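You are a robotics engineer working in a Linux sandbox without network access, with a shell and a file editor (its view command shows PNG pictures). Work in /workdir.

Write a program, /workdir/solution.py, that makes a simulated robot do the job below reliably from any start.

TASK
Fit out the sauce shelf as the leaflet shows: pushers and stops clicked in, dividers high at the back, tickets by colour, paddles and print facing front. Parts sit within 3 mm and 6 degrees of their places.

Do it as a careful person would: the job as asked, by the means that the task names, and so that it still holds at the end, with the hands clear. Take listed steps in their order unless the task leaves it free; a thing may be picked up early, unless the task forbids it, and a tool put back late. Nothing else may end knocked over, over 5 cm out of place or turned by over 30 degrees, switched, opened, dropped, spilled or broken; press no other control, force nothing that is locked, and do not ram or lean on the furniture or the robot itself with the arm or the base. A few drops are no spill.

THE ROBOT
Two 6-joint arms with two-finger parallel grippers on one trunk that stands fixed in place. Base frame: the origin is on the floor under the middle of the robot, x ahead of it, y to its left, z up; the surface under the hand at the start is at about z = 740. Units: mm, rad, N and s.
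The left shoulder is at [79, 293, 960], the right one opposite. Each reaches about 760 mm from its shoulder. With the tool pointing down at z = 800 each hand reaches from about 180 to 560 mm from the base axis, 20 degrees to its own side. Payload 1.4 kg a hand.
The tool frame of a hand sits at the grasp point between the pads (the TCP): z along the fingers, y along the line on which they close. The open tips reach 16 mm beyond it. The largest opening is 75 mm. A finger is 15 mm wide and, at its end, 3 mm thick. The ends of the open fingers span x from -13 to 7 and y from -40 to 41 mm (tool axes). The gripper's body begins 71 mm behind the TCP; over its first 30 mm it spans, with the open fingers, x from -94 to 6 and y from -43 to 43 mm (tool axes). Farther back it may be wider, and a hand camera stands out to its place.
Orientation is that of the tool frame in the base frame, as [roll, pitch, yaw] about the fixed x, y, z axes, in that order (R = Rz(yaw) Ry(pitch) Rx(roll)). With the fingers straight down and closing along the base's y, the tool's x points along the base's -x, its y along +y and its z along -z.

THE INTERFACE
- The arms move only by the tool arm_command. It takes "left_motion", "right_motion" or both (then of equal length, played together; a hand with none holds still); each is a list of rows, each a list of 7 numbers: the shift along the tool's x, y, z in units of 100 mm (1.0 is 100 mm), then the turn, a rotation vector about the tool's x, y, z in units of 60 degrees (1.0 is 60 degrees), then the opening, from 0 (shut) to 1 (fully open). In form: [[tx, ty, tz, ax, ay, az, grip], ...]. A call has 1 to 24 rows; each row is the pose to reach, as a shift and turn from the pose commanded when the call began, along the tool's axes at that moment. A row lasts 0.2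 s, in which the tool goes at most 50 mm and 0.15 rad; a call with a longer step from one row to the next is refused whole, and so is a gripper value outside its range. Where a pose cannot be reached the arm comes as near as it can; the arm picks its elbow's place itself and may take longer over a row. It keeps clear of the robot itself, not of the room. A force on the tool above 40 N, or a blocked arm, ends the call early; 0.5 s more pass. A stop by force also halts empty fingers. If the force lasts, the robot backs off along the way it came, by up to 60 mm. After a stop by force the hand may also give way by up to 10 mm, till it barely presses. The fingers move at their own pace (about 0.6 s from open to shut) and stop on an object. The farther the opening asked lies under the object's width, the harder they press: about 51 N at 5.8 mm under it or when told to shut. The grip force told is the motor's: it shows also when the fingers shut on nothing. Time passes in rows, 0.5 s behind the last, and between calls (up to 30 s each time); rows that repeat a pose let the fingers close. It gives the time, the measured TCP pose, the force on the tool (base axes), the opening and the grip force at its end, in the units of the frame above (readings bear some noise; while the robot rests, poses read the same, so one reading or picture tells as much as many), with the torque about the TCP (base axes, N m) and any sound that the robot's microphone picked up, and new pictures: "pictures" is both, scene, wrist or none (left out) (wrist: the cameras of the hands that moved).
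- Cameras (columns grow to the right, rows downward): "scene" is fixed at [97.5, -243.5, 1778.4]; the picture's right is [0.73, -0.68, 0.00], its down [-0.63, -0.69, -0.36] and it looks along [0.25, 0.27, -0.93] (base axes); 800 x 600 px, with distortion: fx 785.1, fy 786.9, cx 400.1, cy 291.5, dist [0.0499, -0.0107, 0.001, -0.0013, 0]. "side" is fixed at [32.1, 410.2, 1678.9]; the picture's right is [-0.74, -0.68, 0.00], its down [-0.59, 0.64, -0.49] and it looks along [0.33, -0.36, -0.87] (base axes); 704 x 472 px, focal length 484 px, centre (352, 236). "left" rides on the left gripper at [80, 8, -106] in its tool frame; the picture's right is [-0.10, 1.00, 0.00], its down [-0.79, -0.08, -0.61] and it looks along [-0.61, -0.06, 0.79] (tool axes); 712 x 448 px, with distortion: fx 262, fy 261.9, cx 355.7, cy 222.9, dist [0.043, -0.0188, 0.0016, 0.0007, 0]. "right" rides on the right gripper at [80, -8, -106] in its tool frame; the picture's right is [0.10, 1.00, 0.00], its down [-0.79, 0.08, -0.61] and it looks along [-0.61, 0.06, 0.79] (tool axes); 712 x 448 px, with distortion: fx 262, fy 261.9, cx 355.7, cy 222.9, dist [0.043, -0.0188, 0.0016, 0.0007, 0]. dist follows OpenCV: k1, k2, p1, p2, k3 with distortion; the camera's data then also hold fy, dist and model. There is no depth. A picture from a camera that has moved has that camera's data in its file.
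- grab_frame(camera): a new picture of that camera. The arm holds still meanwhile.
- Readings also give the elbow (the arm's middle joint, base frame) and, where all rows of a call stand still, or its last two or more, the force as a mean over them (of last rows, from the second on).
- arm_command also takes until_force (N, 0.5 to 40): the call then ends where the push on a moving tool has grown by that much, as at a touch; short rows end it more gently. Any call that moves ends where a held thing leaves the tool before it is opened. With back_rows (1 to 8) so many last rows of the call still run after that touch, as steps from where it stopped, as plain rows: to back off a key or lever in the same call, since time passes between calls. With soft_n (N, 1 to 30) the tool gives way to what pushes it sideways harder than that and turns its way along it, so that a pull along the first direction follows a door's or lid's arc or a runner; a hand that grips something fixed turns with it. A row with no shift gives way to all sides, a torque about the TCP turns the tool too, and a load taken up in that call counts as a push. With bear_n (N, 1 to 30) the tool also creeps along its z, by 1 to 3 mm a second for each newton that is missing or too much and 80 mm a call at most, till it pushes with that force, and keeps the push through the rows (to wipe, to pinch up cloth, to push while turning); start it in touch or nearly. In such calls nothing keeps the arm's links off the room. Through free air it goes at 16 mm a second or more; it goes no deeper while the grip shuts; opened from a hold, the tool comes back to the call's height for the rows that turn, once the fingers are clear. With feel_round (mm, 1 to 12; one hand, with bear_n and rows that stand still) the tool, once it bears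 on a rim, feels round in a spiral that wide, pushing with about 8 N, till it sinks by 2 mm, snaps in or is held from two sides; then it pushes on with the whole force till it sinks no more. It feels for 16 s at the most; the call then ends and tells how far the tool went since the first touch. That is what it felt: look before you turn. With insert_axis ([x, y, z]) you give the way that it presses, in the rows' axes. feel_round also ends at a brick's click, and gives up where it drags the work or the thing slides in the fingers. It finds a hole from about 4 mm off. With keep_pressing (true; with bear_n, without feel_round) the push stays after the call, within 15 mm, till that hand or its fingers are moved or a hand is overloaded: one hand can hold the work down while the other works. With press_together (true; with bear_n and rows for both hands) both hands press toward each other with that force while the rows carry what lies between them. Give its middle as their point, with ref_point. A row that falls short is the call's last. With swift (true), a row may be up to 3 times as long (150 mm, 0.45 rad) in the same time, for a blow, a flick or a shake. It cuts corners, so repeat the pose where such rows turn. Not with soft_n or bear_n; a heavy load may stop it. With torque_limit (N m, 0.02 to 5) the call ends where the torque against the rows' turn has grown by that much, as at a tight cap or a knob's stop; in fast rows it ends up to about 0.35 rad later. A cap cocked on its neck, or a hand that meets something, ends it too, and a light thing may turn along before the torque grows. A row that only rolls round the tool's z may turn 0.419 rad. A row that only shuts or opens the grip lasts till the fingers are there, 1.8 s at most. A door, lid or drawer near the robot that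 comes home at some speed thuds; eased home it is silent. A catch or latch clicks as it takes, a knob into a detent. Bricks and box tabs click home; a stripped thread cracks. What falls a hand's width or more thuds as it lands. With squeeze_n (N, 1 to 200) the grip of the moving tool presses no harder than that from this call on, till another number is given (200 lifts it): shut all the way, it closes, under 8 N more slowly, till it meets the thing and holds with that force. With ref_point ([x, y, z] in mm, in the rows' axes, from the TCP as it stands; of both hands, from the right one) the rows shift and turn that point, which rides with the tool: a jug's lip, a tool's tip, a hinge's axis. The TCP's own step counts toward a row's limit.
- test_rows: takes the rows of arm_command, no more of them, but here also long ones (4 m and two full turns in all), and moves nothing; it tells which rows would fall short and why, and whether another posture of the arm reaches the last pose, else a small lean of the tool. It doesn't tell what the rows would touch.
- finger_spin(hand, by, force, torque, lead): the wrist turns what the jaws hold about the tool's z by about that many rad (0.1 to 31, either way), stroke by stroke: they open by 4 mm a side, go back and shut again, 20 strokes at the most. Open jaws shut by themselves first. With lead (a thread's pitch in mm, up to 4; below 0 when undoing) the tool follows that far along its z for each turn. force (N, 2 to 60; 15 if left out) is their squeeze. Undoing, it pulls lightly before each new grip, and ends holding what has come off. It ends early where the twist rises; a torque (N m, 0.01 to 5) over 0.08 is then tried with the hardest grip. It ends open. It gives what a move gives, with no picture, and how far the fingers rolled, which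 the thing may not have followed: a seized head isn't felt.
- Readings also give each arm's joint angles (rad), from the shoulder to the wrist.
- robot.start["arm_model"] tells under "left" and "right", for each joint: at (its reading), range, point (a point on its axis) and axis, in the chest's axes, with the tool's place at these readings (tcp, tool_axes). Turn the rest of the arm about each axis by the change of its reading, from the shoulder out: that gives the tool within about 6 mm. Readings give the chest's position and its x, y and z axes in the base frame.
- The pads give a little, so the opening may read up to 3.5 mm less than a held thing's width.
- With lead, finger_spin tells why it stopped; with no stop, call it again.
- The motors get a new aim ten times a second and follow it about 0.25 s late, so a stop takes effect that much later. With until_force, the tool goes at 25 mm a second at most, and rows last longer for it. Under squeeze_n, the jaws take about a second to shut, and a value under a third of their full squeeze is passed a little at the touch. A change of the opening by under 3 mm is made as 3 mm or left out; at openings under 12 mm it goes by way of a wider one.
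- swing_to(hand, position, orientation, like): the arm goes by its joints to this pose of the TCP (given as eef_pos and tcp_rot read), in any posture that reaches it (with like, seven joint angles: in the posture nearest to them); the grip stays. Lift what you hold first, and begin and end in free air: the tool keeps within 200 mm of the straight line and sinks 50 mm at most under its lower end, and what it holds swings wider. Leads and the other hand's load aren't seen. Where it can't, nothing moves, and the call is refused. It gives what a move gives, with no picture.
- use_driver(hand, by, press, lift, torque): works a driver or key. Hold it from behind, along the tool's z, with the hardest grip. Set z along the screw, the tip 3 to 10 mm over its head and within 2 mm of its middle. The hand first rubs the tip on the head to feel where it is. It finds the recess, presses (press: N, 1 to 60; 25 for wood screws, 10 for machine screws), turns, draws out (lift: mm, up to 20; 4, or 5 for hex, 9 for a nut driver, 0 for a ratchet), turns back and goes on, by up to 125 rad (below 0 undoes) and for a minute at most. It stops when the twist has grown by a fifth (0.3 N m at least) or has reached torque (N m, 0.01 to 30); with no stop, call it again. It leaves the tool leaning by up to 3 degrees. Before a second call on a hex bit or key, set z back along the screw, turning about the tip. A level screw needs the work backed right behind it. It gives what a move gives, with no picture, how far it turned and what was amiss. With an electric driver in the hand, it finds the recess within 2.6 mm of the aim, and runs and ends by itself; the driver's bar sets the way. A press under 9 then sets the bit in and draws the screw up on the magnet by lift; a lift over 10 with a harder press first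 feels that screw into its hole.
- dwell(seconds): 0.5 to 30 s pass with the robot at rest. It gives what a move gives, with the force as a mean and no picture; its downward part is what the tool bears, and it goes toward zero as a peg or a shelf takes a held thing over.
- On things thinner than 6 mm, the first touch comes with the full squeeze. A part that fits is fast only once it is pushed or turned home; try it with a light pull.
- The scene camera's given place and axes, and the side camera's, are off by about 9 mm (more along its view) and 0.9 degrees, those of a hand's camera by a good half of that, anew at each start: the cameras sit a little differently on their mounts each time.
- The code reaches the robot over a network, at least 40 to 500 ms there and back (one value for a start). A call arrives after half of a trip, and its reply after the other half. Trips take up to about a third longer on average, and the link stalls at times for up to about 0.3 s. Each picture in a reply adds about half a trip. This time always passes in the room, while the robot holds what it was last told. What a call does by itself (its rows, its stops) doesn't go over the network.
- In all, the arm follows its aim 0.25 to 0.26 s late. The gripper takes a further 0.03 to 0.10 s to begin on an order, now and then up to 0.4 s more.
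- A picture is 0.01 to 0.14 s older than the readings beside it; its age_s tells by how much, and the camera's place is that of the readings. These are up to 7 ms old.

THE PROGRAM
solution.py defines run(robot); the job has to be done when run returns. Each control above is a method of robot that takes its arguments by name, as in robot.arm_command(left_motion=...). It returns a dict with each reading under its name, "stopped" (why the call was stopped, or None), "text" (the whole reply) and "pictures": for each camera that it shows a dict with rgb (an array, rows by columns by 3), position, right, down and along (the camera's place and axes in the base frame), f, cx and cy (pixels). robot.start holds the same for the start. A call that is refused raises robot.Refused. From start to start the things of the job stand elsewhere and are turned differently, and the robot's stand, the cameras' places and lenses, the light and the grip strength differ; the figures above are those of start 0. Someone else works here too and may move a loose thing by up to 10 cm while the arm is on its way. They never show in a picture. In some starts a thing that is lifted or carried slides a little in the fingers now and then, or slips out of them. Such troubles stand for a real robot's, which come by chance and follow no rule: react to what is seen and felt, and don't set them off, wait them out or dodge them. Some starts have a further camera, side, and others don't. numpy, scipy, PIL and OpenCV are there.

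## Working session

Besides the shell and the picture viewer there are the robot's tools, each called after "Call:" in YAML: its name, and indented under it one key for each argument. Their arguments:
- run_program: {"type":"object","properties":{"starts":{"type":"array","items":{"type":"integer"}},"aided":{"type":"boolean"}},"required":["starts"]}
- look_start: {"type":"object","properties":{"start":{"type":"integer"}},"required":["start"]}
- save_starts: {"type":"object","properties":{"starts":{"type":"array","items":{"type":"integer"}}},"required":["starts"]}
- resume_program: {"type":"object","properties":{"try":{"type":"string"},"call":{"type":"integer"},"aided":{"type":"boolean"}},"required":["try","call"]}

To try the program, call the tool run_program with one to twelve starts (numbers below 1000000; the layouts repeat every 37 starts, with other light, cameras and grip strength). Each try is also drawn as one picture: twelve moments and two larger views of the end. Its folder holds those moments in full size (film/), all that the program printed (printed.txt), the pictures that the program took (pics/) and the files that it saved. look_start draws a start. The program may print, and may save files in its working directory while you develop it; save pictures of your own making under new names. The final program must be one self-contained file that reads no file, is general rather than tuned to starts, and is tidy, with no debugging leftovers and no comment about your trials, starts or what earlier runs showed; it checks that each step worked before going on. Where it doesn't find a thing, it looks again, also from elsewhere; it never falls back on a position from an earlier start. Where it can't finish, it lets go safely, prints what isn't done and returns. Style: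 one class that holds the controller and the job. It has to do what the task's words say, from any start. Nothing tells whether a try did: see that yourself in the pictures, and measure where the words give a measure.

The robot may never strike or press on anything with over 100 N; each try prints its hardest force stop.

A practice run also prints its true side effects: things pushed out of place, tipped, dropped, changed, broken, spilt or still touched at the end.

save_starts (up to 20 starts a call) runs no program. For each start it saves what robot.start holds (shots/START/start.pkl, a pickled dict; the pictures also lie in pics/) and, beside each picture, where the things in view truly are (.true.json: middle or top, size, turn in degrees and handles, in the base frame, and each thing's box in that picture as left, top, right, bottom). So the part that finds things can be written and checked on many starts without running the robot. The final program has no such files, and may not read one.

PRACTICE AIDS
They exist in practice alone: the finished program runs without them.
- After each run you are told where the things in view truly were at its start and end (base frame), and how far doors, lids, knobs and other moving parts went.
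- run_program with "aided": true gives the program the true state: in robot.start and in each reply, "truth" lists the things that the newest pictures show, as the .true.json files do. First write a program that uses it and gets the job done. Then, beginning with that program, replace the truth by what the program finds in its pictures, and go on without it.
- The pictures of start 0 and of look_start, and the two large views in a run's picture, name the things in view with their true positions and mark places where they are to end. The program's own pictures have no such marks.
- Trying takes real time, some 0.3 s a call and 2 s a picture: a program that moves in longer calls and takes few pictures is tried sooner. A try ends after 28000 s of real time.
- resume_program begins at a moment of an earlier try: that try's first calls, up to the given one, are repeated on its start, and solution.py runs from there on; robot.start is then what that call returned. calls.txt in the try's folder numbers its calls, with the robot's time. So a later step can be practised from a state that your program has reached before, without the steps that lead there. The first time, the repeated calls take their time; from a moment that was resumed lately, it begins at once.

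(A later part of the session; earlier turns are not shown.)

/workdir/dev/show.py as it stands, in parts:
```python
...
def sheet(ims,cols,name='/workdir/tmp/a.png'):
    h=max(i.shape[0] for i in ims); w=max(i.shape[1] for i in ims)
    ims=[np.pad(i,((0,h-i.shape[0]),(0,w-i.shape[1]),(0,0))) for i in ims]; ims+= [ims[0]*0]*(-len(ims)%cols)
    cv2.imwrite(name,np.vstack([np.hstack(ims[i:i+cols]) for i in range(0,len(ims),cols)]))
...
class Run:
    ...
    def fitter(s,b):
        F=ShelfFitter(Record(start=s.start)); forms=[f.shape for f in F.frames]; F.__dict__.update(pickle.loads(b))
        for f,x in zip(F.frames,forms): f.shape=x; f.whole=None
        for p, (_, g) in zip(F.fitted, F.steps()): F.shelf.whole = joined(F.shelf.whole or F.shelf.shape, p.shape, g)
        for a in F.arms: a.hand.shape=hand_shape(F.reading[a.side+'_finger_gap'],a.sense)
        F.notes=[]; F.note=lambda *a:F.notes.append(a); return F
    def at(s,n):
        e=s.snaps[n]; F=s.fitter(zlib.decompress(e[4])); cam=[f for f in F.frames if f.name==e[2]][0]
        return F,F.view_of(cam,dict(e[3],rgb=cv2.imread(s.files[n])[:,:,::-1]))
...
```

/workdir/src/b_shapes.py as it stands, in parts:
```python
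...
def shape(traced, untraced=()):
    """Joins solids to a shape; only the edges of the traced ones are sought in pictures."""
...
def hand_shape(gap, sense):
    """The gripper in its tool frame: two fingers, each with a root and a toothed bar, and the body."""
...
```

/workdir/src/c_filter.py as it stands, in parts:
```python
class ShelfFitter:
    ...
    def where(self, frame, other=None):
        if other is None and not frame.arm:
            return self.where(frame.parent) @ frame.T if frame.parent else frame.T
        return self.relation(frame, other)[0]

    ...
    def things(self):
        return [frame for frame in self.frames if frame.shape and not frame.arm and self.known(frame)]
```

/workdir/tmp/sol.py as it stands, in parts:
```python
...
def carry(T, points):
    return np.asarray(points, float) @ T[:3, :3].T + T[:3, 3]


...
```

Call:
run_program:
  starts: [29,4,8,2]

```text
start 29: the program ran to its end; ended at 822 s after 569 calls; force stops 0; side effects: none; picture: runs/025_start29/film.png
truly, at the start (base frame, mm): lane divider middle [550.0, 231.0, 775.0], turned -90.0 degrees; lane divider middle [550.0, 273.0, 775.0], turned -90.0 degrees; lane divider middle [550.0, 315.0, 775.0], turned -90.0 degrees; lane divider middle [550.0, 357.0, 775.0], turned -90.0 degrees; marinara ticket middle [615.0, -333.0, 758.0], turned -90.0 degrees; pesto ticket middle [675.0, -333.0, 758.0], turned -90.0 degrees; alfredo ticket middle [555.0, -333.0, 758.0], turned -90.0 degrees; header sign middle [550.0, 403.0, 800.0], turned 0.0 degrees; pusher middle [418.0, -218.0, 759.0], turned 24.0 degrees; front stop middle [555.0, -237.0, 766.0], turned -90.0 degrees; pusher middle [427.0, -302.0, 759.0], turned -11.0 degrees; front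 stop middle [615.0, -237.0, 766.0], turned -90.0 degrees; pusher middle [457.0, -379.0, 759.0], turned -105.0 degrees; front stop middle [675.0, -237.0, 766.0], turned -90.0 degrees; sealed dip cup middle [435.0, 548.0, 760.0], turned -90.0 degrees; brown pizza box left front ear middle [404.0, 698.0, 741.0], turned to 0.0 degrees (shut 90.0, open 0.0)
truly, at the end (base frame, mm): lane divider middle [550.0, 231.0, 775.0], turned -90.0 degrees; lane divider middle [550.0, 273.0, 775.0], turned -90.0 degrees; lane divider middle [550.0, 315.0, 775.0], turned -90.0 degrees; lane divider middle [550.0, 357.0, 775.0], turned -90.0 degrees; marinara ticket middle [615.0, -333.0, 758.0], turned -90.0 degrees; pesto ticket middle [675.0, -333.0, 758.0], turned -90.0 degrees; alfredo ticket middle [555.0, -333.0, 758.0], turned -90.0 degrees; header sign middle [550.0, 403.0, 800.0], turned 0.0 degrees; pusher middle [521.0, 8.0, 783.0], turned -90.0 degrees; front stop middle [396.0, 96.0, 776.0], turned -90.0 degrees; pusher middle [521.0, 96.0, 783.0], turned -90.0 degrees; front stop middle [396.0, 8.0, 776.0], turned -90.0 degrees; pusher middle [521.0, -80.0, 783.0], turned -90.0 degrees; front stop middle [396.0, -80.0, 776.0], turned -90.0 degrees; sealed dip cup middle [435.0, 548.0, 760.0], turned -90.0 degrees; brown pizza box left front ear middle [404.0, 698.0, 741.0], turned to 0.0 degrees (shut 90.0, open 0.0)
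truly, parts that move: brown pizza box left front ear turns from 90 (shut) to 0 (open) degrees: 0 at the start, 0 to 0 on the way, 0 at the end
Trying again: the divider isn't where it was
Trying again: the divider isn't where it was
Trying again: the divider isn't where it was
Trying again: the divider isn't where it was
Trying again: the divider isn't where it was
Trying again: the divider isn't where it was
Not fitted: divider, divider, divider, divider, ticket, ticket, ticket, header
calls 569 robot t 821.9 real 615 in calls 568

start 4: the program ran to its end; ended at 308 s after 236 calls; force stops 0; side effects: lanes base is still touched; picture: runs/025_start4/film.png
truly, at the start (base frame, mm): lane divider middle [500.0, 181.0, 775.0], turned -90.0 degrees; lane divider middle [500.0, 223.0, 775.0], turned -90.0 degrees; lane divider middle [500.0, 265.0, 775.0], turned -90.0 degrees; lane divider middle [500.0, 307.0, 775.0], turned -90.0 degrees; marinara ticket middle [565.0, -383.0, 758.0], turned -90.0 degrees; pesto ticket middle [625.0, -383.0, 758.0], turned -90.0 degrees; alfredo ticket middle [505.0, -383.0, 758.0], turned -90.0 degrees; header sign middle [500.0, 353.0, 800.0], turned 0.0 degrees; pusher middle [352.0, -209.0, 769.0], turned -75.0 degrees; front stop middle [505.0, -287.0, 766.0], turned -90.0 degrees; pusher middle [357.0, -345.0, 759.0], turned 34.0 degrees; front stop middle [565.0, -287.0, 766.0], turned -90.0 degrees; pusher middle [427.0, -435.0, 759.0], turned 82.0 degrees; front stop middle [625.0, -287.0, 766.0], turned -90.0 degrees; sealed dip cup middle [385.0, 498.0, 760.0], turned -90.0 degrees; frozen spinach stromboli middle [525.0, 498.0, 756.0], turned -93.0 degrees
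truly, at the end (base frame, mm): lane divider middle [500.0, 181.0, 775.0], turned -90.0 degrees; lane divider middle [500.0, 223.0, 775.0], turned -90.0 degrees; lane divider middle [500.0, 265.0, 775.0], turned -90.0 degrees; lane divider middle [500.0, 307.0, 775.0], turned -90.0 degrees; marinara ticket middle [565.0, -383.0, 758.0], turned -90.0 degrees; pesto ticket middle [625.0, -383.0, 758.0], turned -90.0 degrees; alfredo ticket middle [505.0, -383.0, 758.0], turned -90.0 degrees; header sign middle [500.0, 353.0, 800.0], turned 0.0 degrees; pusher middle [511.0, 50.0, 792.0], turned -88.0 degrees; front stop middle [505.0, -287.0, 766.0], turned -90.0 degrees; pusher middle [375.0, -305.0, 759.0], turned 178.0 degrees; front stop middle [565.0, -287.0, 766.0], turned -90.0 degrees; pusher middle [427.0, -435.0, 759.0], turned 82.0 degrees; front stop middle [625.0, -287.0, 766.0], turned -90.0 degrees; sealed dip cup middle [385.0, 498.0, 760.0], turned -90.0 degrees; sauce shelf middle [467.0, -42.0, 776.0], turned -89.0 degrees
truly, parts that move: brown pizza box left front ear turns from 90 (shut) to 0 (open) degrees: 0 at the start, 0 to 0 on the way, 0 at the end; brown pizza box inner wall turns from 90 (shut) to 0 (open) degrees: 0 at the start, 0 to 0 on the way, 0 at the end
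Trying again: the hand missed the pusher
Trying again: the hand missed the pusher
Trying again: the hand missed the pusher
Trying again: the hand missed the pusher
Trying again: the hand missed the pusher
Trying again: the hand missed the pusher
Traceback (most recent call last):
  File "solution.py", line 1301, in run
    try: main(F)
         ~~~~^^^
  File "solution.py", line 1307, in main
    def main(F): F.work()
                 ~~~~~~^^
  File "solution.py", line 1245, in work
    self.park(arm)
    ~~~~~~~~~^^^^^
  File "solution.py", line 853, in park
    self.travel(arm, spot)
    ~~~~~~~~~~~^^^^^^^^^^^
  File "solution.py", line 834, in travel
    self.glide(arm, start)
    ~~~~~~~~~~^^^^^^^^^^^^
  File "solution.py", line 798, in glide
    self.follow(arm, np.array([
    ~~~~~~~~~~~^^^^^^^^^^^^^^^^
  File "solution.py", line 789, in follow
    raise RuntimeError(f"something is in the {arm.side} hand's way")
RuntimeError: something is in the right hand's way

calls 236 robot t 307.8 real 246 in calls 216

start 8: the program ran to its end; ended at 275 s after 146 calls; force stops 0; side effects: none; picture: runs/025_start8/film.png
truly, at the start (base frame, mm): lane divider middle [400.0, 131.0, 775.0], turned -90.0 degrees; lane divider middle [400.0, 173.0, 775.0], turned -90.0 degrees; lane divider middle [400.0, 215.0, 775.0], turned -90.0 degrees; lane divider middle [400.0, 257.0, 775.0], turned -90.0 degrees; marinara ticket middle [465.0, -433.0, 758.0], turned -90.0 degrees; pesto ticket middle [525.0, -433.0, 758.0], turned -90.0 degrees; alfredo ticket middle [405.0, -433.0, 758.0], turned -90.0 degrees; header sign middle [400.0, 303.0, 800.0], turned 0.0 degrees; pusher middle [242.0, -247.0, 769.0], turned -69.0 degrees; front stop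 middle [405.0, -337.0, 766.0], turned -90.0 degrees; pusher middle [271.0, -371.0, 769.0], turned -101.0 degrees; front stop middle [465.0, -337.0, 766.0], turned -90.0 degrees; pusher middle [347.0, -456.0, 769.0], turned -76.0 degrees; front stop middle [525.0, -337.0, 766.0], turned -90.0 degrees; sauce shelf middle [410.0, -90.0, 752.0], turned -90.0 degrees; sauce shelf leaflet middle [678.0, -25.0, 873.0], turned -94.0 degrees
truly, at the end (base frame, mm): lane divider middle [400.0, 131.0, 775.0], turned -90.0 degrees; lane divider middle [400.0, 173.0, 775.0], turned -90.0 degrees; lane divider middle [400.0, 215.0, 775.0], turned -90.0 degrees; lane divider middle [400.0, 257.0, 775.0], turned -90.0 degrees; marinara ticket middle [465.0, -433.0, 758.0], turned -90.0 degrees; pesto ticket middle [525.0, -433.0, 758.0], turned -90.0 degrees; alfredo ticket middle [405.0, -433.0, 758.0], turned -90.0 degrees; header sign middle [400.0, 303.0, 800.0], turned 0.0 degrees; pusher middle [242.0, -247.0, 769.0], turned -69.0 degrees; front stop middle [405.0, -337.0, 766.0], turned -90.0 degrees; pusher middle [455.0, -2.0, 783.0], turned -90.0 degrees; front stop middle [465.0, -337.0, 766.0], turned -90.0 degrees; pusher middle [347.0, -456.0, 769.0], turned -76.0 degrees; front stop middle [525.0, -337.0, 766.0], turned -90.0 degrees; sealed dip cup middle [285.0, 448.0, 760.0], turned -90.0 degrees; brown pizza box inner wall middle [380.0, 545.0, 741.0], turned to 0.0 degrees (shut 90.0, open 0.0)
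truly, parts that move: brown pizza box inner wall turns from 90 (shut) to 0 (open) degrees: 0 at the start, 0 to 0 on the way, 0 at the end; brown pizza box left front ear turns from 90 (shut) to 0 (open) degrees: 0 at the start, 0 to 0 on the way, 0 at the end
Trying again: the pusher isn't where it was
Trying again: no hand can bring a pusher to its place
Trying again: no hand can bring a pusher to its place
Trying again: no hand can bring a pusher to its place
Trying again: no hand can bring a pusher to its place
Trying again: no hand can bring a pusher to its place
Not fitted: pusher, pusher, stop, stop, stop, divider, divider, divider, divider, ticket, ticket, ticket, header
calls 146 robot t 275.2 real 205 in calls 154

start 2: the program ran to its end; ended at 2 s after 7 calls; force stops 0; side effects: none; picture: runs/025_start2/film.png
truly, at the start (base frame, mm): lane divider middle [450.0, 331.0, 775.0], turned -90.0 degrees; lane divider middle [450.0, 373.0, 775.0], turned -90.0 degrees; lane divider middle [450.0, 415.0, 775.0], turned -90.0 degrees; lane divider middle [450.0, 457.0, 775.0], turned -90.0 degrees; marinara ticket middle [515.0, -233.0, 758.0], turned -90.0 degrees; pesto ticket middle [575.0, -233.0, 758.0], turned -90.0 degrees; alfredo ticket middle [455.0, -233.0, 758.0], turned -90.0 degrees; header sign middle [450.0, 503.0, 800.0], turned 0.0 degrees; pusher middle [288.0, -72.0, 769.0], turned -71.0 degrees; front stop middle [455.0, -137.0, 766.0], turned -90.0 degrees; pusher middle [298.0, -174.0, 769.0], turned -70.0 degrees; front stop middle [515.0, -137.0, 766.0], turned -90.0 degrees; pusher middle [379.0, -219.0, 769.0], turned -63.0 degrees; front stop middle [575.0, -137.0, 766.0], turned -90.0 degrees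; sauce shelf middle [460.0, 110.0, 752.0], turned -90.0 degrees; punch carrier middle [495.0, -635.0, 751.0], turned -90.0 degrees
truly, at the end (base frame, mm): lane divider middle [450.0, 331.0, 775.0], turned -90.0 degrees; lane divider middle [450.0, 373.0, 775.0], turned -90.0 degrees; lane divider middle [450.0, 415.0, 775.0], turned -90.0 degrees; lane divider middle [450.0, 457.0, 775.0], turned -90.0 degrees; marinara ticket middle [515.0, -233.0, 758.0], turned -90.0 degrees; pesto ticket middle [575.0, -233.0, 758.0], turned -90.0 degrees; alfredo ticket middle [455.0, -233.0, 758.0], turned -90.0 degrees; header sign middle [450.0, 503.0, 800.0], turned 0.0 degrees; pusher middle [288.0, -72.0, 769.0], turned -71.0 degrees; front stop middle [455.0, -137.0, 766.0], turned -90.0 degrees; pusher middle [298.0, -174.0, 769.0], turned -70.0 degrees; front stop middle [515.0, -137.0, 766.0], turned -90.0 degrees; pusher middle [379.0, -219.0, 769.0], turned -63.0 degrees; front stop middle [575.0, -137.0, 766.0], turned -90.0 degrees; sauce shelf middle [460.0, 110.0, 752.0], turned -90.0 degrees; punch carrier middle [495.0, -635.0, 751.0], turned -90.0 degrees
Trying again: 1.0013333333333332 is not a number from 0 to 1
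Trying again: 1.0013333333333332 is not a number from 0 to 1
Trying again: 1.0013333333333332 is not a number from 0 to 1
Trying again: 1.0013333333333332 is not a number from 0 to 1
Trying again: 1.0013333333333332 is not a number from 0 to 1
Trying again: 1.0013333333333332 is not a number from 0 to 1
ry: main(F)
         ~~~~^^^
  File "solution.py", line 1307, in main
    def main(F): F.work()
                 ~~~~~~^^
  File "solution.py", line 1245, in work
    self.park(arm)
    ~~~~~~~~~^^^^^
  File "solution.py", line 853, in park
    self.travel(arm, spot)
    ~~~~~~~~~~~^^^^^^^^^^^
  File "solution.py", line 837, in travel
    self.follow(arm, np.array([*(self.angles_for(arm, self.raised(arm, self.hand_at(arm, q), height))
    ~~~~~~~~~~~^^^^^^^^^^^^^^^^^^^^^^^^^^^^^^^^^^^^^^^^^^^^^^^^^^^^^^^^^^^^^^^^^^^^^^^^^^^^^^^^^^^^^^
                                 for q in path), goal]))
                                 ^^^^^^^^^^^^^^^^^^^^^^^
  File "solution.py", line 787, in follow
    self.play(arm, path + arm.bias + TRAIL * heading)
    ~~~~~~~~~^^^^^^^^^^^^^^^^^^^^^^^^^^^^^^^^^^^^^^^^
  File "solution.py", line 765, in play
    self.take_reading(self.robot.arm_command(**{arm.side + "_motion": np.array(rows).tolist()}))
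                      ~~~~~~~~~~~~~~~~~~~~~~^^^^^^^^^^^^^^^^^^^^^^^^^^^^^^^^^^^^^^^^^^^^^^^^^^^
  File "solution.py", line 1262, in call
    s.n += 1; t = time.time(); s.last = getattr(s.robot, k)(**kw); s.rt += time.time() - t; return s.last
                                        ~~~~~~~~~~~~~~~~~~~^^^^^^
           ~~~~~~~~~~~~^^
Refused: 1.0013333333333332 is not a number from 0 to 1

calls 7 robot t 0.0 real 0 in calls 0
```

```bash
cd /workdir && W=150 dev/lg 025_start8 | head -50; echo; W=150 dev/lg 025_start4 | grep -v "fit " | head -90
```

```text
[0] MARK 0
[46] fit pusher2 BAD sh 0.00 n 0 blur 7.9 chi 12 [ 2.44 -3.52 -0.01 0.02 -0.06 23.25]
[46] move pusher0 right cost 10.65 [ 1. 0. 39.] [ 0. 0. -1.] to [ 293.33 -340.76 740. ] [ 0.5 -0.87 0. ] False
[50] fit pusher0 BAD sh 0.12 n 192 blur 0.7 chi 1 [-0.25 -0.35 0.13 -0.01 0.01 0.03]
[50] fit pusher0 BAD sh 0.14 n 199 blur 9.4 chi 16 [ 0.87 19.42 -0.35 0.06 0.09 -12.26]
[50] fit pusher0 BAD sh 0.12 n 192 blur 0.7 chi 1 [-0.25 -0.35 0.13 -0.01 0.01 0.03]
[50] MISHAP the pusher isn't where it was
[56] MARK 0
[65] move pusher0 right cost 10.62 [ 1. 0. 39.] [ 0. 0. -1.] to [ 295.76 -293.33 740. ] [ 0.87 -0.5 0. ] False
[76] grasp pusher [ 0.69 -0.31 -0.86 0.16 0.04 -0.13]
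[81] held pusher [ 1.01 0.11 -1.32 0.02 -0.08 0.08] 33.10
[91] MARK 0
[91] move pusher0 right cost 5.64 [ 0.33 0. 38.12] [ 0.26 0. -0.97] to [48. 88. 14.] [1. 0. 0.] True
[100] grasp pusher [ 1.57 0.13 1.37 0.03 0.08 -0.02]
[106] held pusher [-0.13 -0.09 -1.37 -0.15 0.35 0.12] 33.10
[114] above [ 1.83 1.72 10.4 1.79 1.72 10.58]
[115] wiggle 4 [ 0.45 -0.58 3.6 0.43 -0.58 3.5 ] [0. 0. 0. 0.] [-6.1, -3.3, 0.3] None
[116] wiggle 14 [ 1.75 -0.09 -0.56 1.83 -0.09 -0.62] [-0. 0. -0. 0.] [-2.4, 0.0, 10.8] snap
[121] sits pusher0 [ 0.38 -0.1 -0.62 -0.19 0.35 0.05]
[121] MARK 1
[121] MISHAP no hand can bring a pusher to its place
[127] MARK 1
[127] MISHAP no hand can bring a pusher to its place
[133] MARK 1
[133] MISHAP no hand can bring a pusher to its place
[139] MARK 1
[139] MISHAP no hand can bring a pusher to its place
[145] MARK 1
[145] MISHAP no hand can bring a pusher to its place

[0] MARK 0
[46] move pusher2 right cost 8.74 [-23.71 0. 48.55] [ 0.61 0. -0.79] to [48. 88. 14.] [1. 0. 0.] True
[54] grasp pusher [ 1.17 0.14 0.55 0.1 -0.44 0.11]
[59] held pusher [ 1.7 0.12 0.55 0.03 -0.44 0.02] 51.00
[70] above [ 1.72 1.22 10.91 1.71 1.22 11.07]
[71] wiggle 4 [0.03 0.31 7.53 0.01 0.31 7.48] [0. 0. 0. 0.] [-3.5, -3.4, 1.0] None
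[72] wiggle 4 [-0.1 0.46 3.25 -0.05 0.46 3.24] [-0. -0.03 -0. -0.03] [-2.7, -3.5, 1.2] None
[73] wiggle 14 [-0.29 -0.18 2.49 -0.48 -0.19 2.13] [ 0. -0. 0. -0.] [3.4, 2.5, 10.9] None
[74] wiggle 22 [-0.73 -0.64 1.18 -0.99 -0.65 0.76] [ 0. -0. 0. -0.] [1.4, 0.7, 20.5] snap
[79] sits pusher2 [ 0.45 -0.06 -0.38 -0.11 0.01 0.42]
[79] MARK 1
[91] slide -0.25 4.41 [-0.26 -0.33 -0.01 0. 0. 0.05] [ 0.94 -2.42 -0.7 ]
[94] slide -1.51 5.70 [-1.52 -0.32 -0.02 0.01 0. 0.18] [-0.38 -2.26 1.84]
[97] slide -2.51 7.02 [-2.52 -0.33 -0.01 0.01 0. 0.28] [-0.8 -2.1 2.91]
[100] slide -5.33 8.12 [-5.35 -0.46 -0.02 0.02 0. 0.47] [-1.37 -1.61 4.61]
[103] slide -7.56 9.29 [-7.58 -0.44 -0.03 0.02 0.01 0.64] [-1.66 -1.41 5.34]
[106] slide -13.42 10.03 [-13.43 -0.05 -0.03 0.03 0. 0.73] [-2.09 -0.79 6.72]
[109] slide -20.76 10.59 [-20.75 0.67 -0.03 0.03 0.01 0.88] [-2.36 -0.1 7.97]
[112] slide -28.27 11.13 [-28.24 1.23 -0.03 0.03 0. 0.81] [-2.69 0.67 8.68]
[115] slide -35.96 11.65 [-35.9 2.08 -0.01 0.03 -0.01 0.85] [-2.86 1.74 9.12]
[118] slide -38.90 11.90 [-38.84 2.15 -0. 0.03 -0.01 0.9 ] [-2.73 2.18 9.04]
[120] move pusher0 right cost 21.05 [ 6.12 -0. 32.33] [-0.97 0. 0.26] to [ 380. -311.24 762. ] [-0. -0. 1.] False
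[129] grasp pusher [-0.24 1.04 1.09 -0.32 0.29 0.27]
[134] held pusher [-0.48 -0.06 1.53 0.23 0.8 0.18] 33.00
[146] MARK 1
[146] move pusher0 right cost 16.49 [ 8.21 -0. 35.45] [-0.79 0. -0.61] to [-22. -6.65 14. ] [-0. -1. 0.] False
[156] grasp pusher [ 1.13 0.34 -0.68 -0.33 -0.02 0.31]
[157] MISHAP the hand missed the pusher
[163] MARK 1
[163] move pusher0 right cost 16.52 [ 8.21 -0. 35.45] [-0.79 0. -0.61] to [-22. -6.65 14. ] [-0. -1. 0.] False
[172] grasp pusher [ 0.19 -0.99 -1.21 -0.33 0.03 0.08]
[173] MISHAP the hand missed the pusher
[179] MARK 1
[179] move pusher0 right cost 16.52 [ 8.21 -0. 35.45] [-0.79 0. -0.61] to [-22. -6.65 14. ] [-0. -1. 0.] False
[188] grasp pusher [ 0.6 -0.27 -0.66 -0.11 -0.11 0.11]
[189] MISHAP the hand missed the pusher
[195] MARK 1
[195] move pusher0 right cost 16.51 [ 8.21 -0. 35.45] [-0.79 0. -0.61] to [-22. -6.65 14. ] [-0. -1. 0.] False
[203] grasp pusher [ 0.35 -0.27 -0.61 -0.16 0.04 -0. ]
[204] MISHAP the hand missed the pusher
[210] MARK 1
[210] move pusher0 right cost 16.51 [ 8.21 -0. 35.45] [-0.79 0. -0.61] to [-22. -6.65 14. ] [-0. -1. 0.] False
[219] grasp pusher [ 0.19 -0.03 -0.39 -0.19 -0.01 0.04]
[220] MISHAP the hand missed the pusher
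[226] MARK 1
[226] move pusher0 right cost 16.51 [ 8.21 -0. 35.45] [-0.79 0. -0.61] to [-22. -6.65 14. ] [-0. -1. 0.] False
[234] grasp pusher [-0.07 -0.32 -0.54 -0.13 -0.05 -0.01]
[235] MISHAP the hand missed the pusher
[236] Traceback (most recent call last):
 File "solution.py", line 1301, in run
 try: main(F)
 ~~~~^^^
 File "solution.py", line 1307, in main
 def main(F): F.work()
 ~~~~~~^^
 File "solution.py", line 1245, in work
 self.park(arm)
 ~~~~~~~~~^^^^^
 File "solution.py", line 853, in park
 self.travel(arm, spot)
 ~~~~~~~~~~~^^^^^^^^^^^
 File "solution.py", line 834, in travel
 self.glide(arm, start)
 ~~~~~~~~~~^^^^^^^^^^^^
 File "solution.py", line 798, in glide
 self.follow(arm, np.array([
 ~~~~~~~~~~~^^^^^^^^^^^^^^^^
 self.angles_for(arm, pose(*shift * share) @ start @ step_pose(np.r_[0, 0, 0, turn * share]))
 ^^^^^^^^^^^^^^^^^^^^^^^^^^^^^^^^^^^^^^^^^^^^^^^^^^^^^^^^^^^^^^^^^^^^^^^^^^^^^^^^^^^^^^^^^^^^
 for share in np.linspace(0, 1, rows + 1)[1:]]))
 ^^^^^^^^^^^^^^^^^^^^^^^^^^^^^^^^^^^^^^^^^^^^^^^
 File "solution.py", line 789, in follow
 raise RuntimeError(f"something is in the {arm.side} hand's way")
RuntimeError: something is in the right hand's way
```

View /workdir/runs/025_start4/film.png

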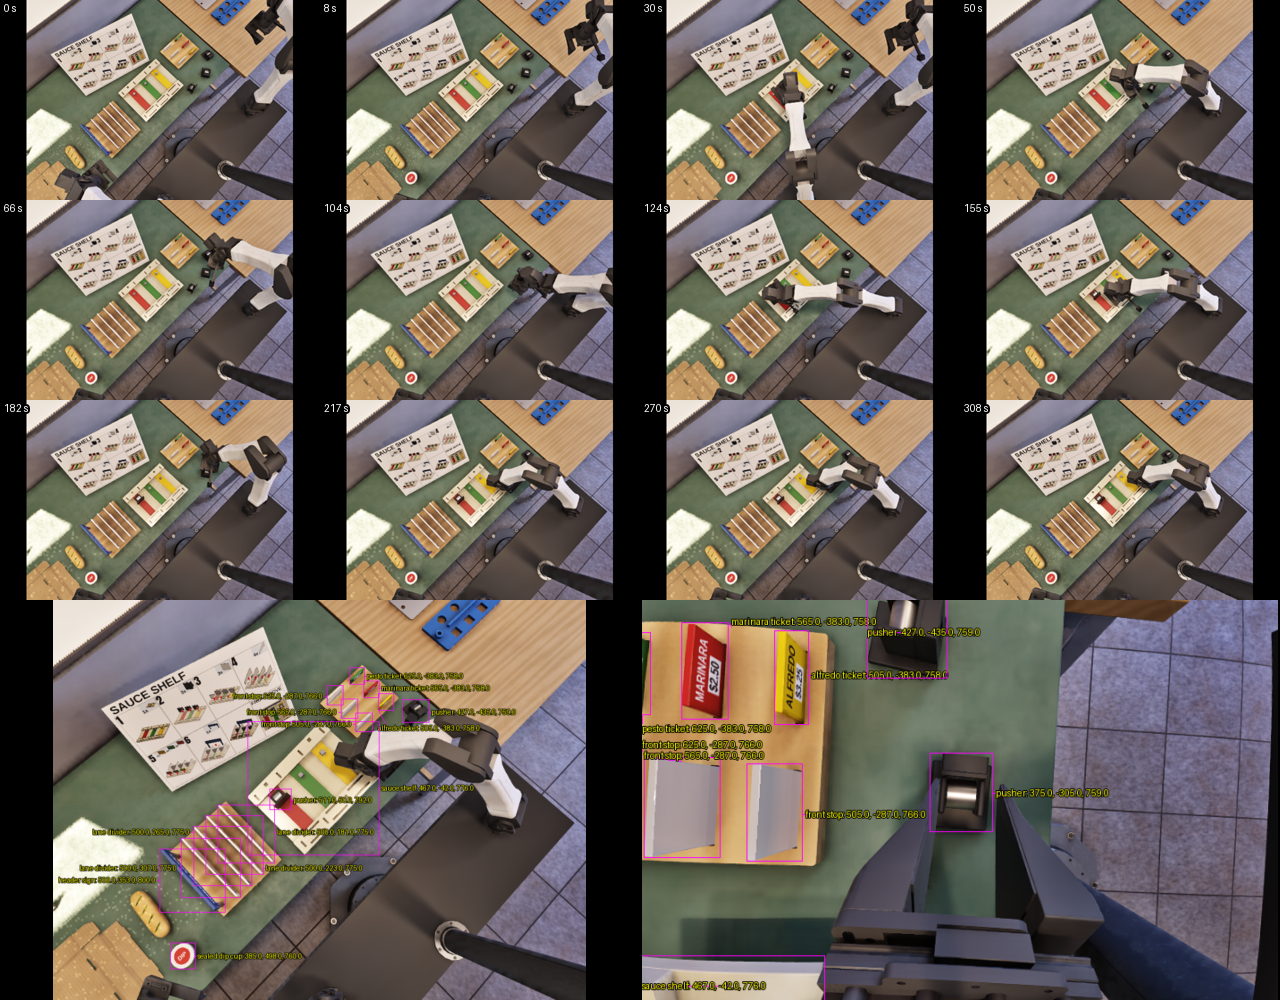

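```bash
cd /workdir && export OMP_NUM_THREADS=1 && cat > dev/state.py <<'E'
"""state.py RUN CALL : where things were believed to be at the last mark/snap up to CALL"""
from show import *
R=Run(sys.argv[1])
for n in map(int,sys.argv[2:]):
    c=[(m[0]+.5,m[2]) for m in R.marks if m[0]<=n]+[(k,zlib.decompress(e[4])) for k,e in R.snaps.items() if k<=n]
    k,b=max(c,key=lambda x:x[0]); F=R.fitter(b); print('at',k)
    for t in F.things():
        if t.parent in (None,F.shelf) or t.parent.arm:
            T=F.where(t); c=(t.shape.corners.min(0)+t.shape.corners.max(0))/2
            print(' ',t.name,t.parent and t.parent.name,carry(T,c).round(1),Rotation.from_matrix(T[:3,:3]).as_euler('zyx',degrees=True).round(0),'F' if t in F.fitted else '')
E
python dev/state.py 025_start8 46 121 2>/dev/null; X=settle W=130 dev/lg 025_start8 28 46 | tail -30;  W=150 dev/lg 025_start29 | grep -v "wiggle\|above\|grasp\|held\|MARK" | head -70
```

```text
at 46
  shelf None [403.  -71.5 753. ] [ 1. -0. -0.] 
  rack None [ 463.7 -365.7  746. ] [1. 0. 0.] 
  rack None [387.5 233.4 746. ] [ 1. -0.  0.] 
at 121.5
  shelf None [401.8 -71.8 753.1] [ 1.  0. -0.] 
  rack None [ 462.2 -365.5  746.1] [1. 0. 0.] 
  rack None [386.1 233.4 746. ] [1. 0. 0.] 
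  pusher shelf [446.4  16.9 782.4] [ 1.  0. -0.] F
  pusher None [ 344.6 -437.8  769. ] [15. -0.  0.] 
  pusher None [ 342.1 -433.   769. ] [ 0.  0. -0.] 
[28] fit hand1 OK sh 0.91 n 211 blur 0.3 chi 1 [ 0.18 -0.01 -0.02 0.01 -0.01 0. ]
[28] fit shelf0 OK sh 0.97 n 921 blur 2.2 chi 12 [ 1.99 -5.29 -0.75 -1.02 -0.78 -0.24]
[28] fit rack1 OK sh 1.00 n 95 blur 0.3 chi 1 [-0.15 -0.11 -0.29 -0.02 0.01 0.04]
[31] fit hand1 OK sh 0.88 n 222 blur 0.3 chi 1 [ 0.08 0.02 -0. -0.02 -0.07 0. ]
[31] fit shelf0 OK sh 0.91 n 874 blur 2.0 chi 4 [-0.62 1.36 -0.17 0.41 0.13 0.09]
[31] fit rack0 OK sh 1.00 n 91 blur 0.3 chi 2 [ 0.05 0.11 -0.48 0.08 0.01 0.01]
[31] fit rack1 OK sh 1.00 n 69 blur 0.3 chi 0 [-0.01 0. 0.05 0. -0.01 -0. ]
[34] fit hand1 OK sh 0.95 n 212 blur 0.3 chi 1 [ 0. 0.01 -0.08 -0.01 -0.03 -0.06]
[34] fit shelf0 OK sh 0.95 n 739 blur 1.9 chi 11 [-0.24 -0.92 1.08 0.03 0.22 -0.17]
[34] fit rack0 OK sh 1.00 n 66 blur 0.3 chi 3 [ 0.33 0.14 -0.4 0.06 0.08 0.06]
[34] fit rack1 OK sh 1.00 n 49 blur 0.2 chi 0 [ 0.02 -0.01 -0.02 -0. 0.02 -0.02]
[37] try pusher0 [ 272.43 -351.72 740. ] [0. 0. 1.] 0.70 0.89
[37] try pusher0 [ 275.5 -331.49 762. ] [1. 0. 0.] 0.62 0.60
[37] try pusher0 [ 254.29 -375.32 759.55] [-0.98 -0. -0.18] 0.61 0.65
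[37] try pusher0 [ 270.43 -352.28 740. ] [0. 0. 1.] 0.59 0.96
[37] fit pusher0 OK sh 0.90 n 213 blur 4.6 chi 13 [ 2.6 -2.43 0.32 0.02 0.11 -24.01]
[40] fit rack0 OK sh 1.00 n 125 blur 2.8 chi 3 [-0.08 -1.32 -0.29 0.26 0. -0.08]
[43] fit rack0 OK sh 1.00 n 122 blur 1.2 chi 0 [-0.33 -0.73 -0.3 -0.06 0.06 -0.11]
[43] fit shelf0 OK sh 0.87 n 598 blur 0.7 chi 5 [-0.13 -0.59 0.87 0.13 0.05 -0. ]
[46] fit rack0 OK sh 0.99 n 109 blur 1.6 chi 3 [ 0.96 0.63 0.16 -0.09 -0.13 0.16]
[46] fit shelf0 OK sh 0.97 n 762 blur 0.4 chi 12 [ 0.68 -0.38 -1.32 -0.18 0.03 -0.07]
[46] fit rack1 OK sh 1.00 n 111 blur 0.2 chi 1 [ 0.13 0.01 -0.27 -0.02 0. 0. ]
[46] try pusher0 [ 270.41 -354.71 740. ] [0. 0. 1.] 0.75 0.89
[46] fit pusher0 OK sh 0.87 n 213 blur 7.8 chi 1 [ 1.22 0.22 0.08 -0.02 -0. 5.33]
[46] try pusher1 [ 346.41 -433.26 740. ] [0. 0. 1.] 0.68 0.94
[46] try pusher1 [ 325.47 -448.48 762. ] [1. 0. 0.] 0.61 0.65
[46] fit pusher1 OK sh 0.96 n 182 blur 8.5 chi 1 [ 0.27 -4.33 -0.12 0.01 -0.03 0.1 ]
[46] try pusher2 [ 344.64 -432.98 740. ] [0. 0. 1.] 0.57 0.88
[46] fit pusher2 BAD sh 0.00 n 0 blur 7.9 chi 12 [ 2.44 -3.52 -0.01 0.02 -0.06 23.25]
[46] move pusher0 right cost 10.65 [ 1. 0. 39.] [ 0. 0. -1.] to [ 293.33 -340.76 740. ] [ 0.5 -0.87 0. ] False
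[55] slide -0.45 4.39 [-0.45 -0.14 -0. 0. 0. -0. ] [0.53 2.82 0. ]
[58] slide -0.89 5.77 [-0.89 -0.02 -0.01 0.01 0. 0.1 ] [-0.36 2.63 1.75]
[61] slide -2.30 7.04 [-2.3 -0.08 -0.02 0.01 0.01 0.09] [-0.94 2.6 3.2 ]
[64] slide -5.17 8.14 [-5.17 -0.03 -0.03 0.01 0. -0.03] [-1.49 2.39 4.71]
[67] slide -8.44 9.19 [-8.44 0.05 -0.04 0.01 -0.01 -0.06] [-1.86 2.27 5.72]
[70] slide -15.02 9.84 [-15.02 -0.01 -0.04 0. -0. -0.11] [-2.31 1.75 7.53]
[73] slide -23.29 10.29 [-23.28 -0.38 -0.05 0. -0.01 -0.11] [-2.83 1.06 8.77]
[76] slide -31.87 10.70 [-31.87 -0.52 -0.05 -0. -0.01 -0.02] [-2.93 0.57 9.29]
[79] slide -40.00 11.16 [-40. -0.64 -0.05 -0. -0.01 0.06] [-2.89 0.11 9.12]
[82] slide -49.40 11.47 [-49.39 -1. -0.06 -0. -0.02 0.1 ] [-2.9 -0.44 9.07]
[85] slide -59.67 11.68 [-59.67 -0.89 -0.05 -0.01 -0.02 0.01] [-2.83 -0.86 9.03]
[88] slide -72.24 11.61 [-72.22 -1.49 -0.05 -0.01 -0.02 0.14] [-2.69 -1.64 9.09]
[91] slide -84.22 11.61 [-84.21 -1.5 -0.05 -0.01 -0.02 0.07] [-2.73 -2.15 9. ]
[93] move pusher1 right cost 15.12 [ 4. 0. 40.24] [-0.71 0. -0.71] to [-18.67 -5.76 14. ] [ 0.5 -0.87 0. ] False
[103] fit shelf0 BAD sh 0.43 n 65 blur 0.6 chi 1 [ 0.29 -0.24 -0.58 -0.1 -0.07 0.03]
[109] fit pusher1 BAD sh 0.68 n 87 blur 1.5 chi 7 [-0.91 0.55 0.8 0.29 -0.31 -0.26]
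[123] move pusher1 left cost 5.10 [ 0.33 0. 38.12] [ 0.26 0. -0.97] to [48. 88. 14.] [1. 0. 0.] True
[156] sits pusher1 [ 0.26 -0.02 -0.42 -0.04 0.27 0.11]
[156] move pusher0 right cost 15.77 [ 8.1 -0. 34.9] [-0.87 0. -0.5 ] to [-22. -94.65 14. ] [-0. -1. 0.] False
[182] move pusher0 left cost 7.32 [-23.6 0. 49.1] [ 0.5 0. -0.87] to [48. 0. 14.] [1. 0. 0.] True
[234] sits pusher0 [ 0.44 -0.04 -0.36 0.15 0.01 -0.16]
[234] move pusher2 right cost 14.18 [ 4. 0. 40.24] [-0.71 0. -0.71] to [ 470. -373.35 740. ] [0. 1. 0.] False
[259] move pusher2 right cost 5.73 [ 0.33 0. 38.12] [ 0.26 0. -0.97] to [ 48. -88. 14.] [1. 0. 0.] True
[295] sits pusher2 [ 0.48 -0.09 -0.37 -0.28 -0.01 -0.26]
[295] move stop0 right cost 5.58 [-3.92 0. 43.62] [ 0.38 0. -0.92] to [-79. 88. 10.] [1. 0. 0.] True
[326] sits stop0 [ 0.15 0.09 -0.05 -0.06 0.16 0.21]
[326] move stop1 right cost 5.54 [-3.92 0. 43.62] [ 0.38 0. -0.92] to [-79. 0. 10.] [1. 0. 0.] True
[359] sits stop1 [ 0.03 0.07 0.24 0.1 -0.17 0.06]
[359] move stop2 right cost 6.25 [-4.21 0. 42.55] [ 0.61 0. -0.79] to [-79. -88. 10.] [1. 0. 0.] True
[403] sits stop2 [ 0.07 0.27 0.34 0.07 0.19 -0.02]
[403] move divider0 left cost 7.03 [ 5.76 0. 50. ] [ 0.71 0. -0.71] to [ 0. -132. 11.] [1. 0. 0.] True
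[413] fit divider0 BAD sh 0.46 n 110 blur 0.5 chi 5 [ 0.72 0.09 0.25 0.15 0.56 -0.03]
[413] fit divider0 BAD sh 0.49 n 94 blur 11.9 chi 12 [ 4.49 -2.91 -3.12 -0.11 0.63 -2.84]
[413] fit divider0 BAD sh 0.46 n 110 blur 0.5 chi 5 [ 0.72 0.09 0.25 0.15 0.56 -0.03]
[413] MISHAP the divider isn't where it was
[434] move divider0 left cost 7.10 [ 5.76 0. 50. ] [ 0.71 0. -0.71] to [ 0. -132. 11.] [1. 0. 0.] True
[445] fit divider0 BAD sh 0.48 n 111 blur 0.7 chi 2 [1.93 0.07 0.17 0. 0.5 0.07]
[445] fit divider0 BAD sh 0.48 n 109 blur 11.9 chi 20 [ 1.34 -4.2 -3.66 -0.28 1.34 -3.92]
[445] fit divider0 BAD sh 0.48 n 111 blur 0.7 chi 2 [1.93 0.07 0.17 0. 0.5 0.07]
[445] MISHAP the divider isn't where it was
[466] move divider0 left cost 7.07 [ 5.76 0. 50. ] [ 0.71 0. -0.71] to [ 0. -132. 11.] [1. 0. 0.] True
[476] fit divider0 BAD sh 0.47 n 97 blur 0.8 chi 2 [0.55 0.45 1.31 0.36 0.73 0.03]
[476] fit divider0 BAD sh 0.53 n 106 blur 11.9 chi 16 [ 2.55 -2.79 -2.05 2.28 1.4 -3.55]
[476] fit divider0 BAD sh 0.47 n 97 blur 0.8 chi 2 [0.55 0.45 1.31 0.36 0.73 0.03]
[476] MISHAP the divider isn't where it was
[497] move divider0 left cost 7.06 [ 5.76 0. 50. ] [ 0.71 0. -0.71] to [ 0. -132. 11.] [1. 0. 0.] True
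[506] fit divider0 BAD sh 0.42 n 110 blur 0.9 chi 1 [ 1.44 0. 0.92 0.07 0.7 -0.01]
[506] fit divider0 BAD sh 0.49 n 110 blur 11.9 chi 15 [ 5.6 -4.67 -2.8 0.12 1.74 -3.44]
[506] fit divider0 BAD sh 0.42 n 110 blur 0.9 chi 1 [ 1.44 0. 0.92 0.07 0.7 -0.01]
[506] MISHAP the divider isn't where it was
[527] move divider0 left cost 7.07 [ 5.76 0. 50. ] [ 0.71 0. -0.71] to [ 0. -132. 11.] [1. 0. 0.] True
[537] fit divider0 BAD sh 0.50 n 109 blur 0.9 chi 13 [-0.52 2.8 1.39 2.82 0.89 0.51]
[537] fit divider0 BAD sh 0.48 n 153 blur 11.9 chi 11 [-0.78 -5.09 -3.98 -0.12 0.35 -4.6 ]
[537] fit divider0 BAD sh 0.50 n 109 blur 0.9 chi 13 [-0.52 2.8 1.39 2.82 0.89 0.51]
[537] MISHAP the divider isn't where it was
[558] move divider0 left cost 7.08 [ 5.76 0. 50. ] [ 0.71 0. -0.71] to [ 0. -132. 11.] [1. 0. 0.] True
[567] fit divider0 BAD sh 0.49 n 110 blur 0.9 chi 11 [-1.67 3.21 1.79 3.18 0.81 0.47]
[567] fit divider0 BAD sh 0.55 n 101 blur 12.0 chi 6 [ 5.29 -3.39 -1.69 1.73 0.6 -4.32]
[567] fit divider0 BAD sh 0.49 n 110 blur 0.9 chi 11 [-1.67 3.21 1.79 3.18 0.81 0.47]
[567] MISHAP the divider isn't where it was
```

```bash
cd /workdir && export OMP_NUM_THREADS=1 && python dev/show.py 025_start29 full 408 413 103 109; X="settle" dev/lg 025_start29 403 413
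```

```text
[403] fit rack0 OK sh 1.00 n 104 blur 0.9 chi 1 [-0.21 0.14 -0.22 -0.07 0.03 0.05]
[403] fit shelf0 OK sh 0.91 n 1013 blur 1.0 chi 1 [-0.32 0.22 0.08 -0.03 0.07 -0.07]
[403] fit stop2 OK sh 0.84 n 98 blur 2.6 chi 0 [ 0.07 0.3 0.34 0.07 0.19 -0.03]
[403] sits stop2 [ 0.07 0.27 0.34 0.07 0.19 -0.02]
[403] MARK 6
[403] move divider0 left cost 7.03 [ 5.76 0. 50. ] [ 0.71 0. -0.71] to [ 0. -132. 11.] [1. 0. 0.] True
[409] fit rack1 OK sh 1.00 n 50 blur 1.9 chi 0 [ 0.4 -0.38 0.26 -0.02 -0.05 -0.1 ]
[409] fit shelf0 OK sh 0.88 n 207 blur 1.0 chi 6 [-0.61 -0.3 1.03 -0.03 0.12 0.15]
[409] fit divider0 OK sh 0.87 n 106 blur 1.8 chi 2 [ 0.04 -0.29 0.06 -0.11 -1.06 -0.09]
[413] fit shelf0 OK sh 0.79 n 195 blur 1.6 chi 3 [-0.74 -0.58 0.33 -0.07 0.02 -0.12]
[413] fit divider0 BAD sh 0.46 n 110 blur 0.5 chi 5 [ 0.72 0.09 0.25 0.15 0.56 -0.03]
[413] fit divider0 BAD sh 0.49 n 94 blur 11.9 chi 12 [ 4.49 -2.91 -3.12 -0.11 0.63 -2.84]
[413] fit divider0 BAD sh 0.46 n 110 blur 0.5 chi 5 [ 0.72 0.09 0.25 0.15 0.56 -0.03]
[413] MISHAP the divider isn't where it was
```

View /workdir/tmp/a.png

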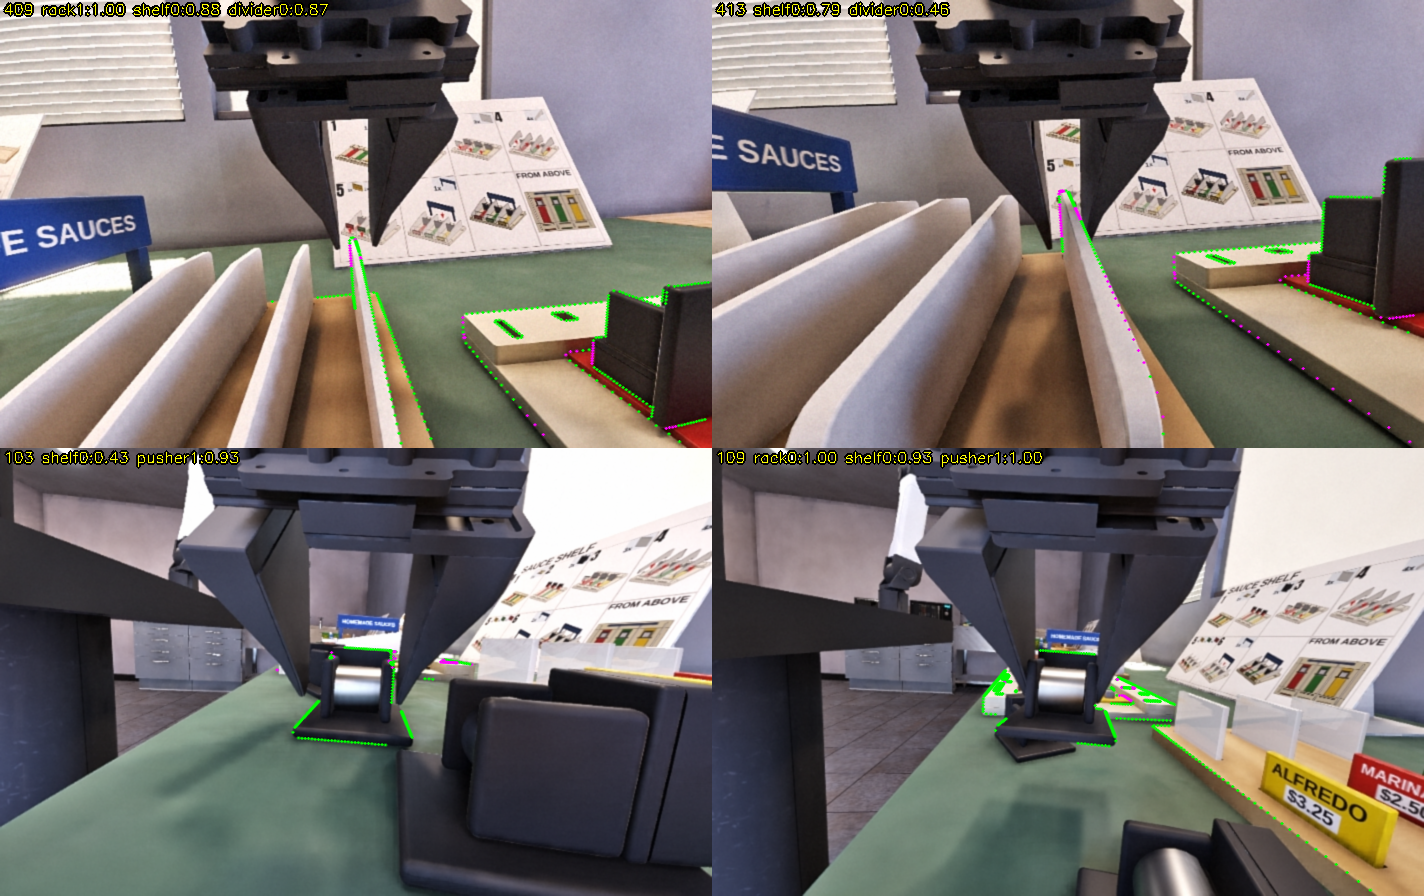

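```bash
cd /workdir && export OMP_NUM_THREADS=1 && python - <<'E'
import sys; sys.path[:0]=['/workdir/dev']
from show import *
R=Run('025_start4'); F,v=R.at(156); arm=F.right
H=F.where(arm.hand,F.shelf); print(H)
for b in hand_shape(34,-1).solids: c=carry(H,b.corners); print(c.min(0),c.max(0),c[c[:,2].argmin()])
fs=sorted(glob.glob(R.dir+'/film/*.png'))[-3:]
ims=[cv2.resize(cv2.imread(f)[110:230,300:440],None,fx=3.3,fy=3.3,interpolation=cv2.INTER_CUBIC) for f in fs]
sheet(ims,3)
E
```

```text
[[  -0.04   -1.     -0.02  -98.92]
 [  -0.79    0.04   -0.61 -258.38]
 [   0.61   -0.01   -0.79   29.12]
 [   0.      0.      0.      1.  ]]
[ -82.51 -273.21   12.11] [ -74.93 -232.41   39.55] [ -81.92 -260.65   12.11]
[ -81.3  -259.65   18.75] [ -56.69 -181.38   72.54] [ -80.02 -232.41   18.75]
[-121.77 -271.61   11.92] [-115.39 -230.65   39.34] [-118.68 -259.05   11.92]
[-136.92 -257.89   18.54] [-114.54 -178.87   72.24] [-120.48 -230.65   18.54]
[-140.52 -221.78   27.96] [-47.97 -60.3  191.62] [-136.76 -138.82   27.96]
[ -78.85 -230.37   20.58] [ -52.42 -153.58   86.45] [ -75.92 -167.58   20.58]
[-122.27 -217.19   58.18] [ -77.39 -193.66   80.24] [-121.71 -203.4    58.18]
[-139.79 -227.73   20.26] [-113.37 -150.93   86.13] [-136.86 -164.93   20.26]
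[-114.29 -175.47   25.93] [ -69.41 -151.93   47.99] [-113.72 -161.67   25.93]
```

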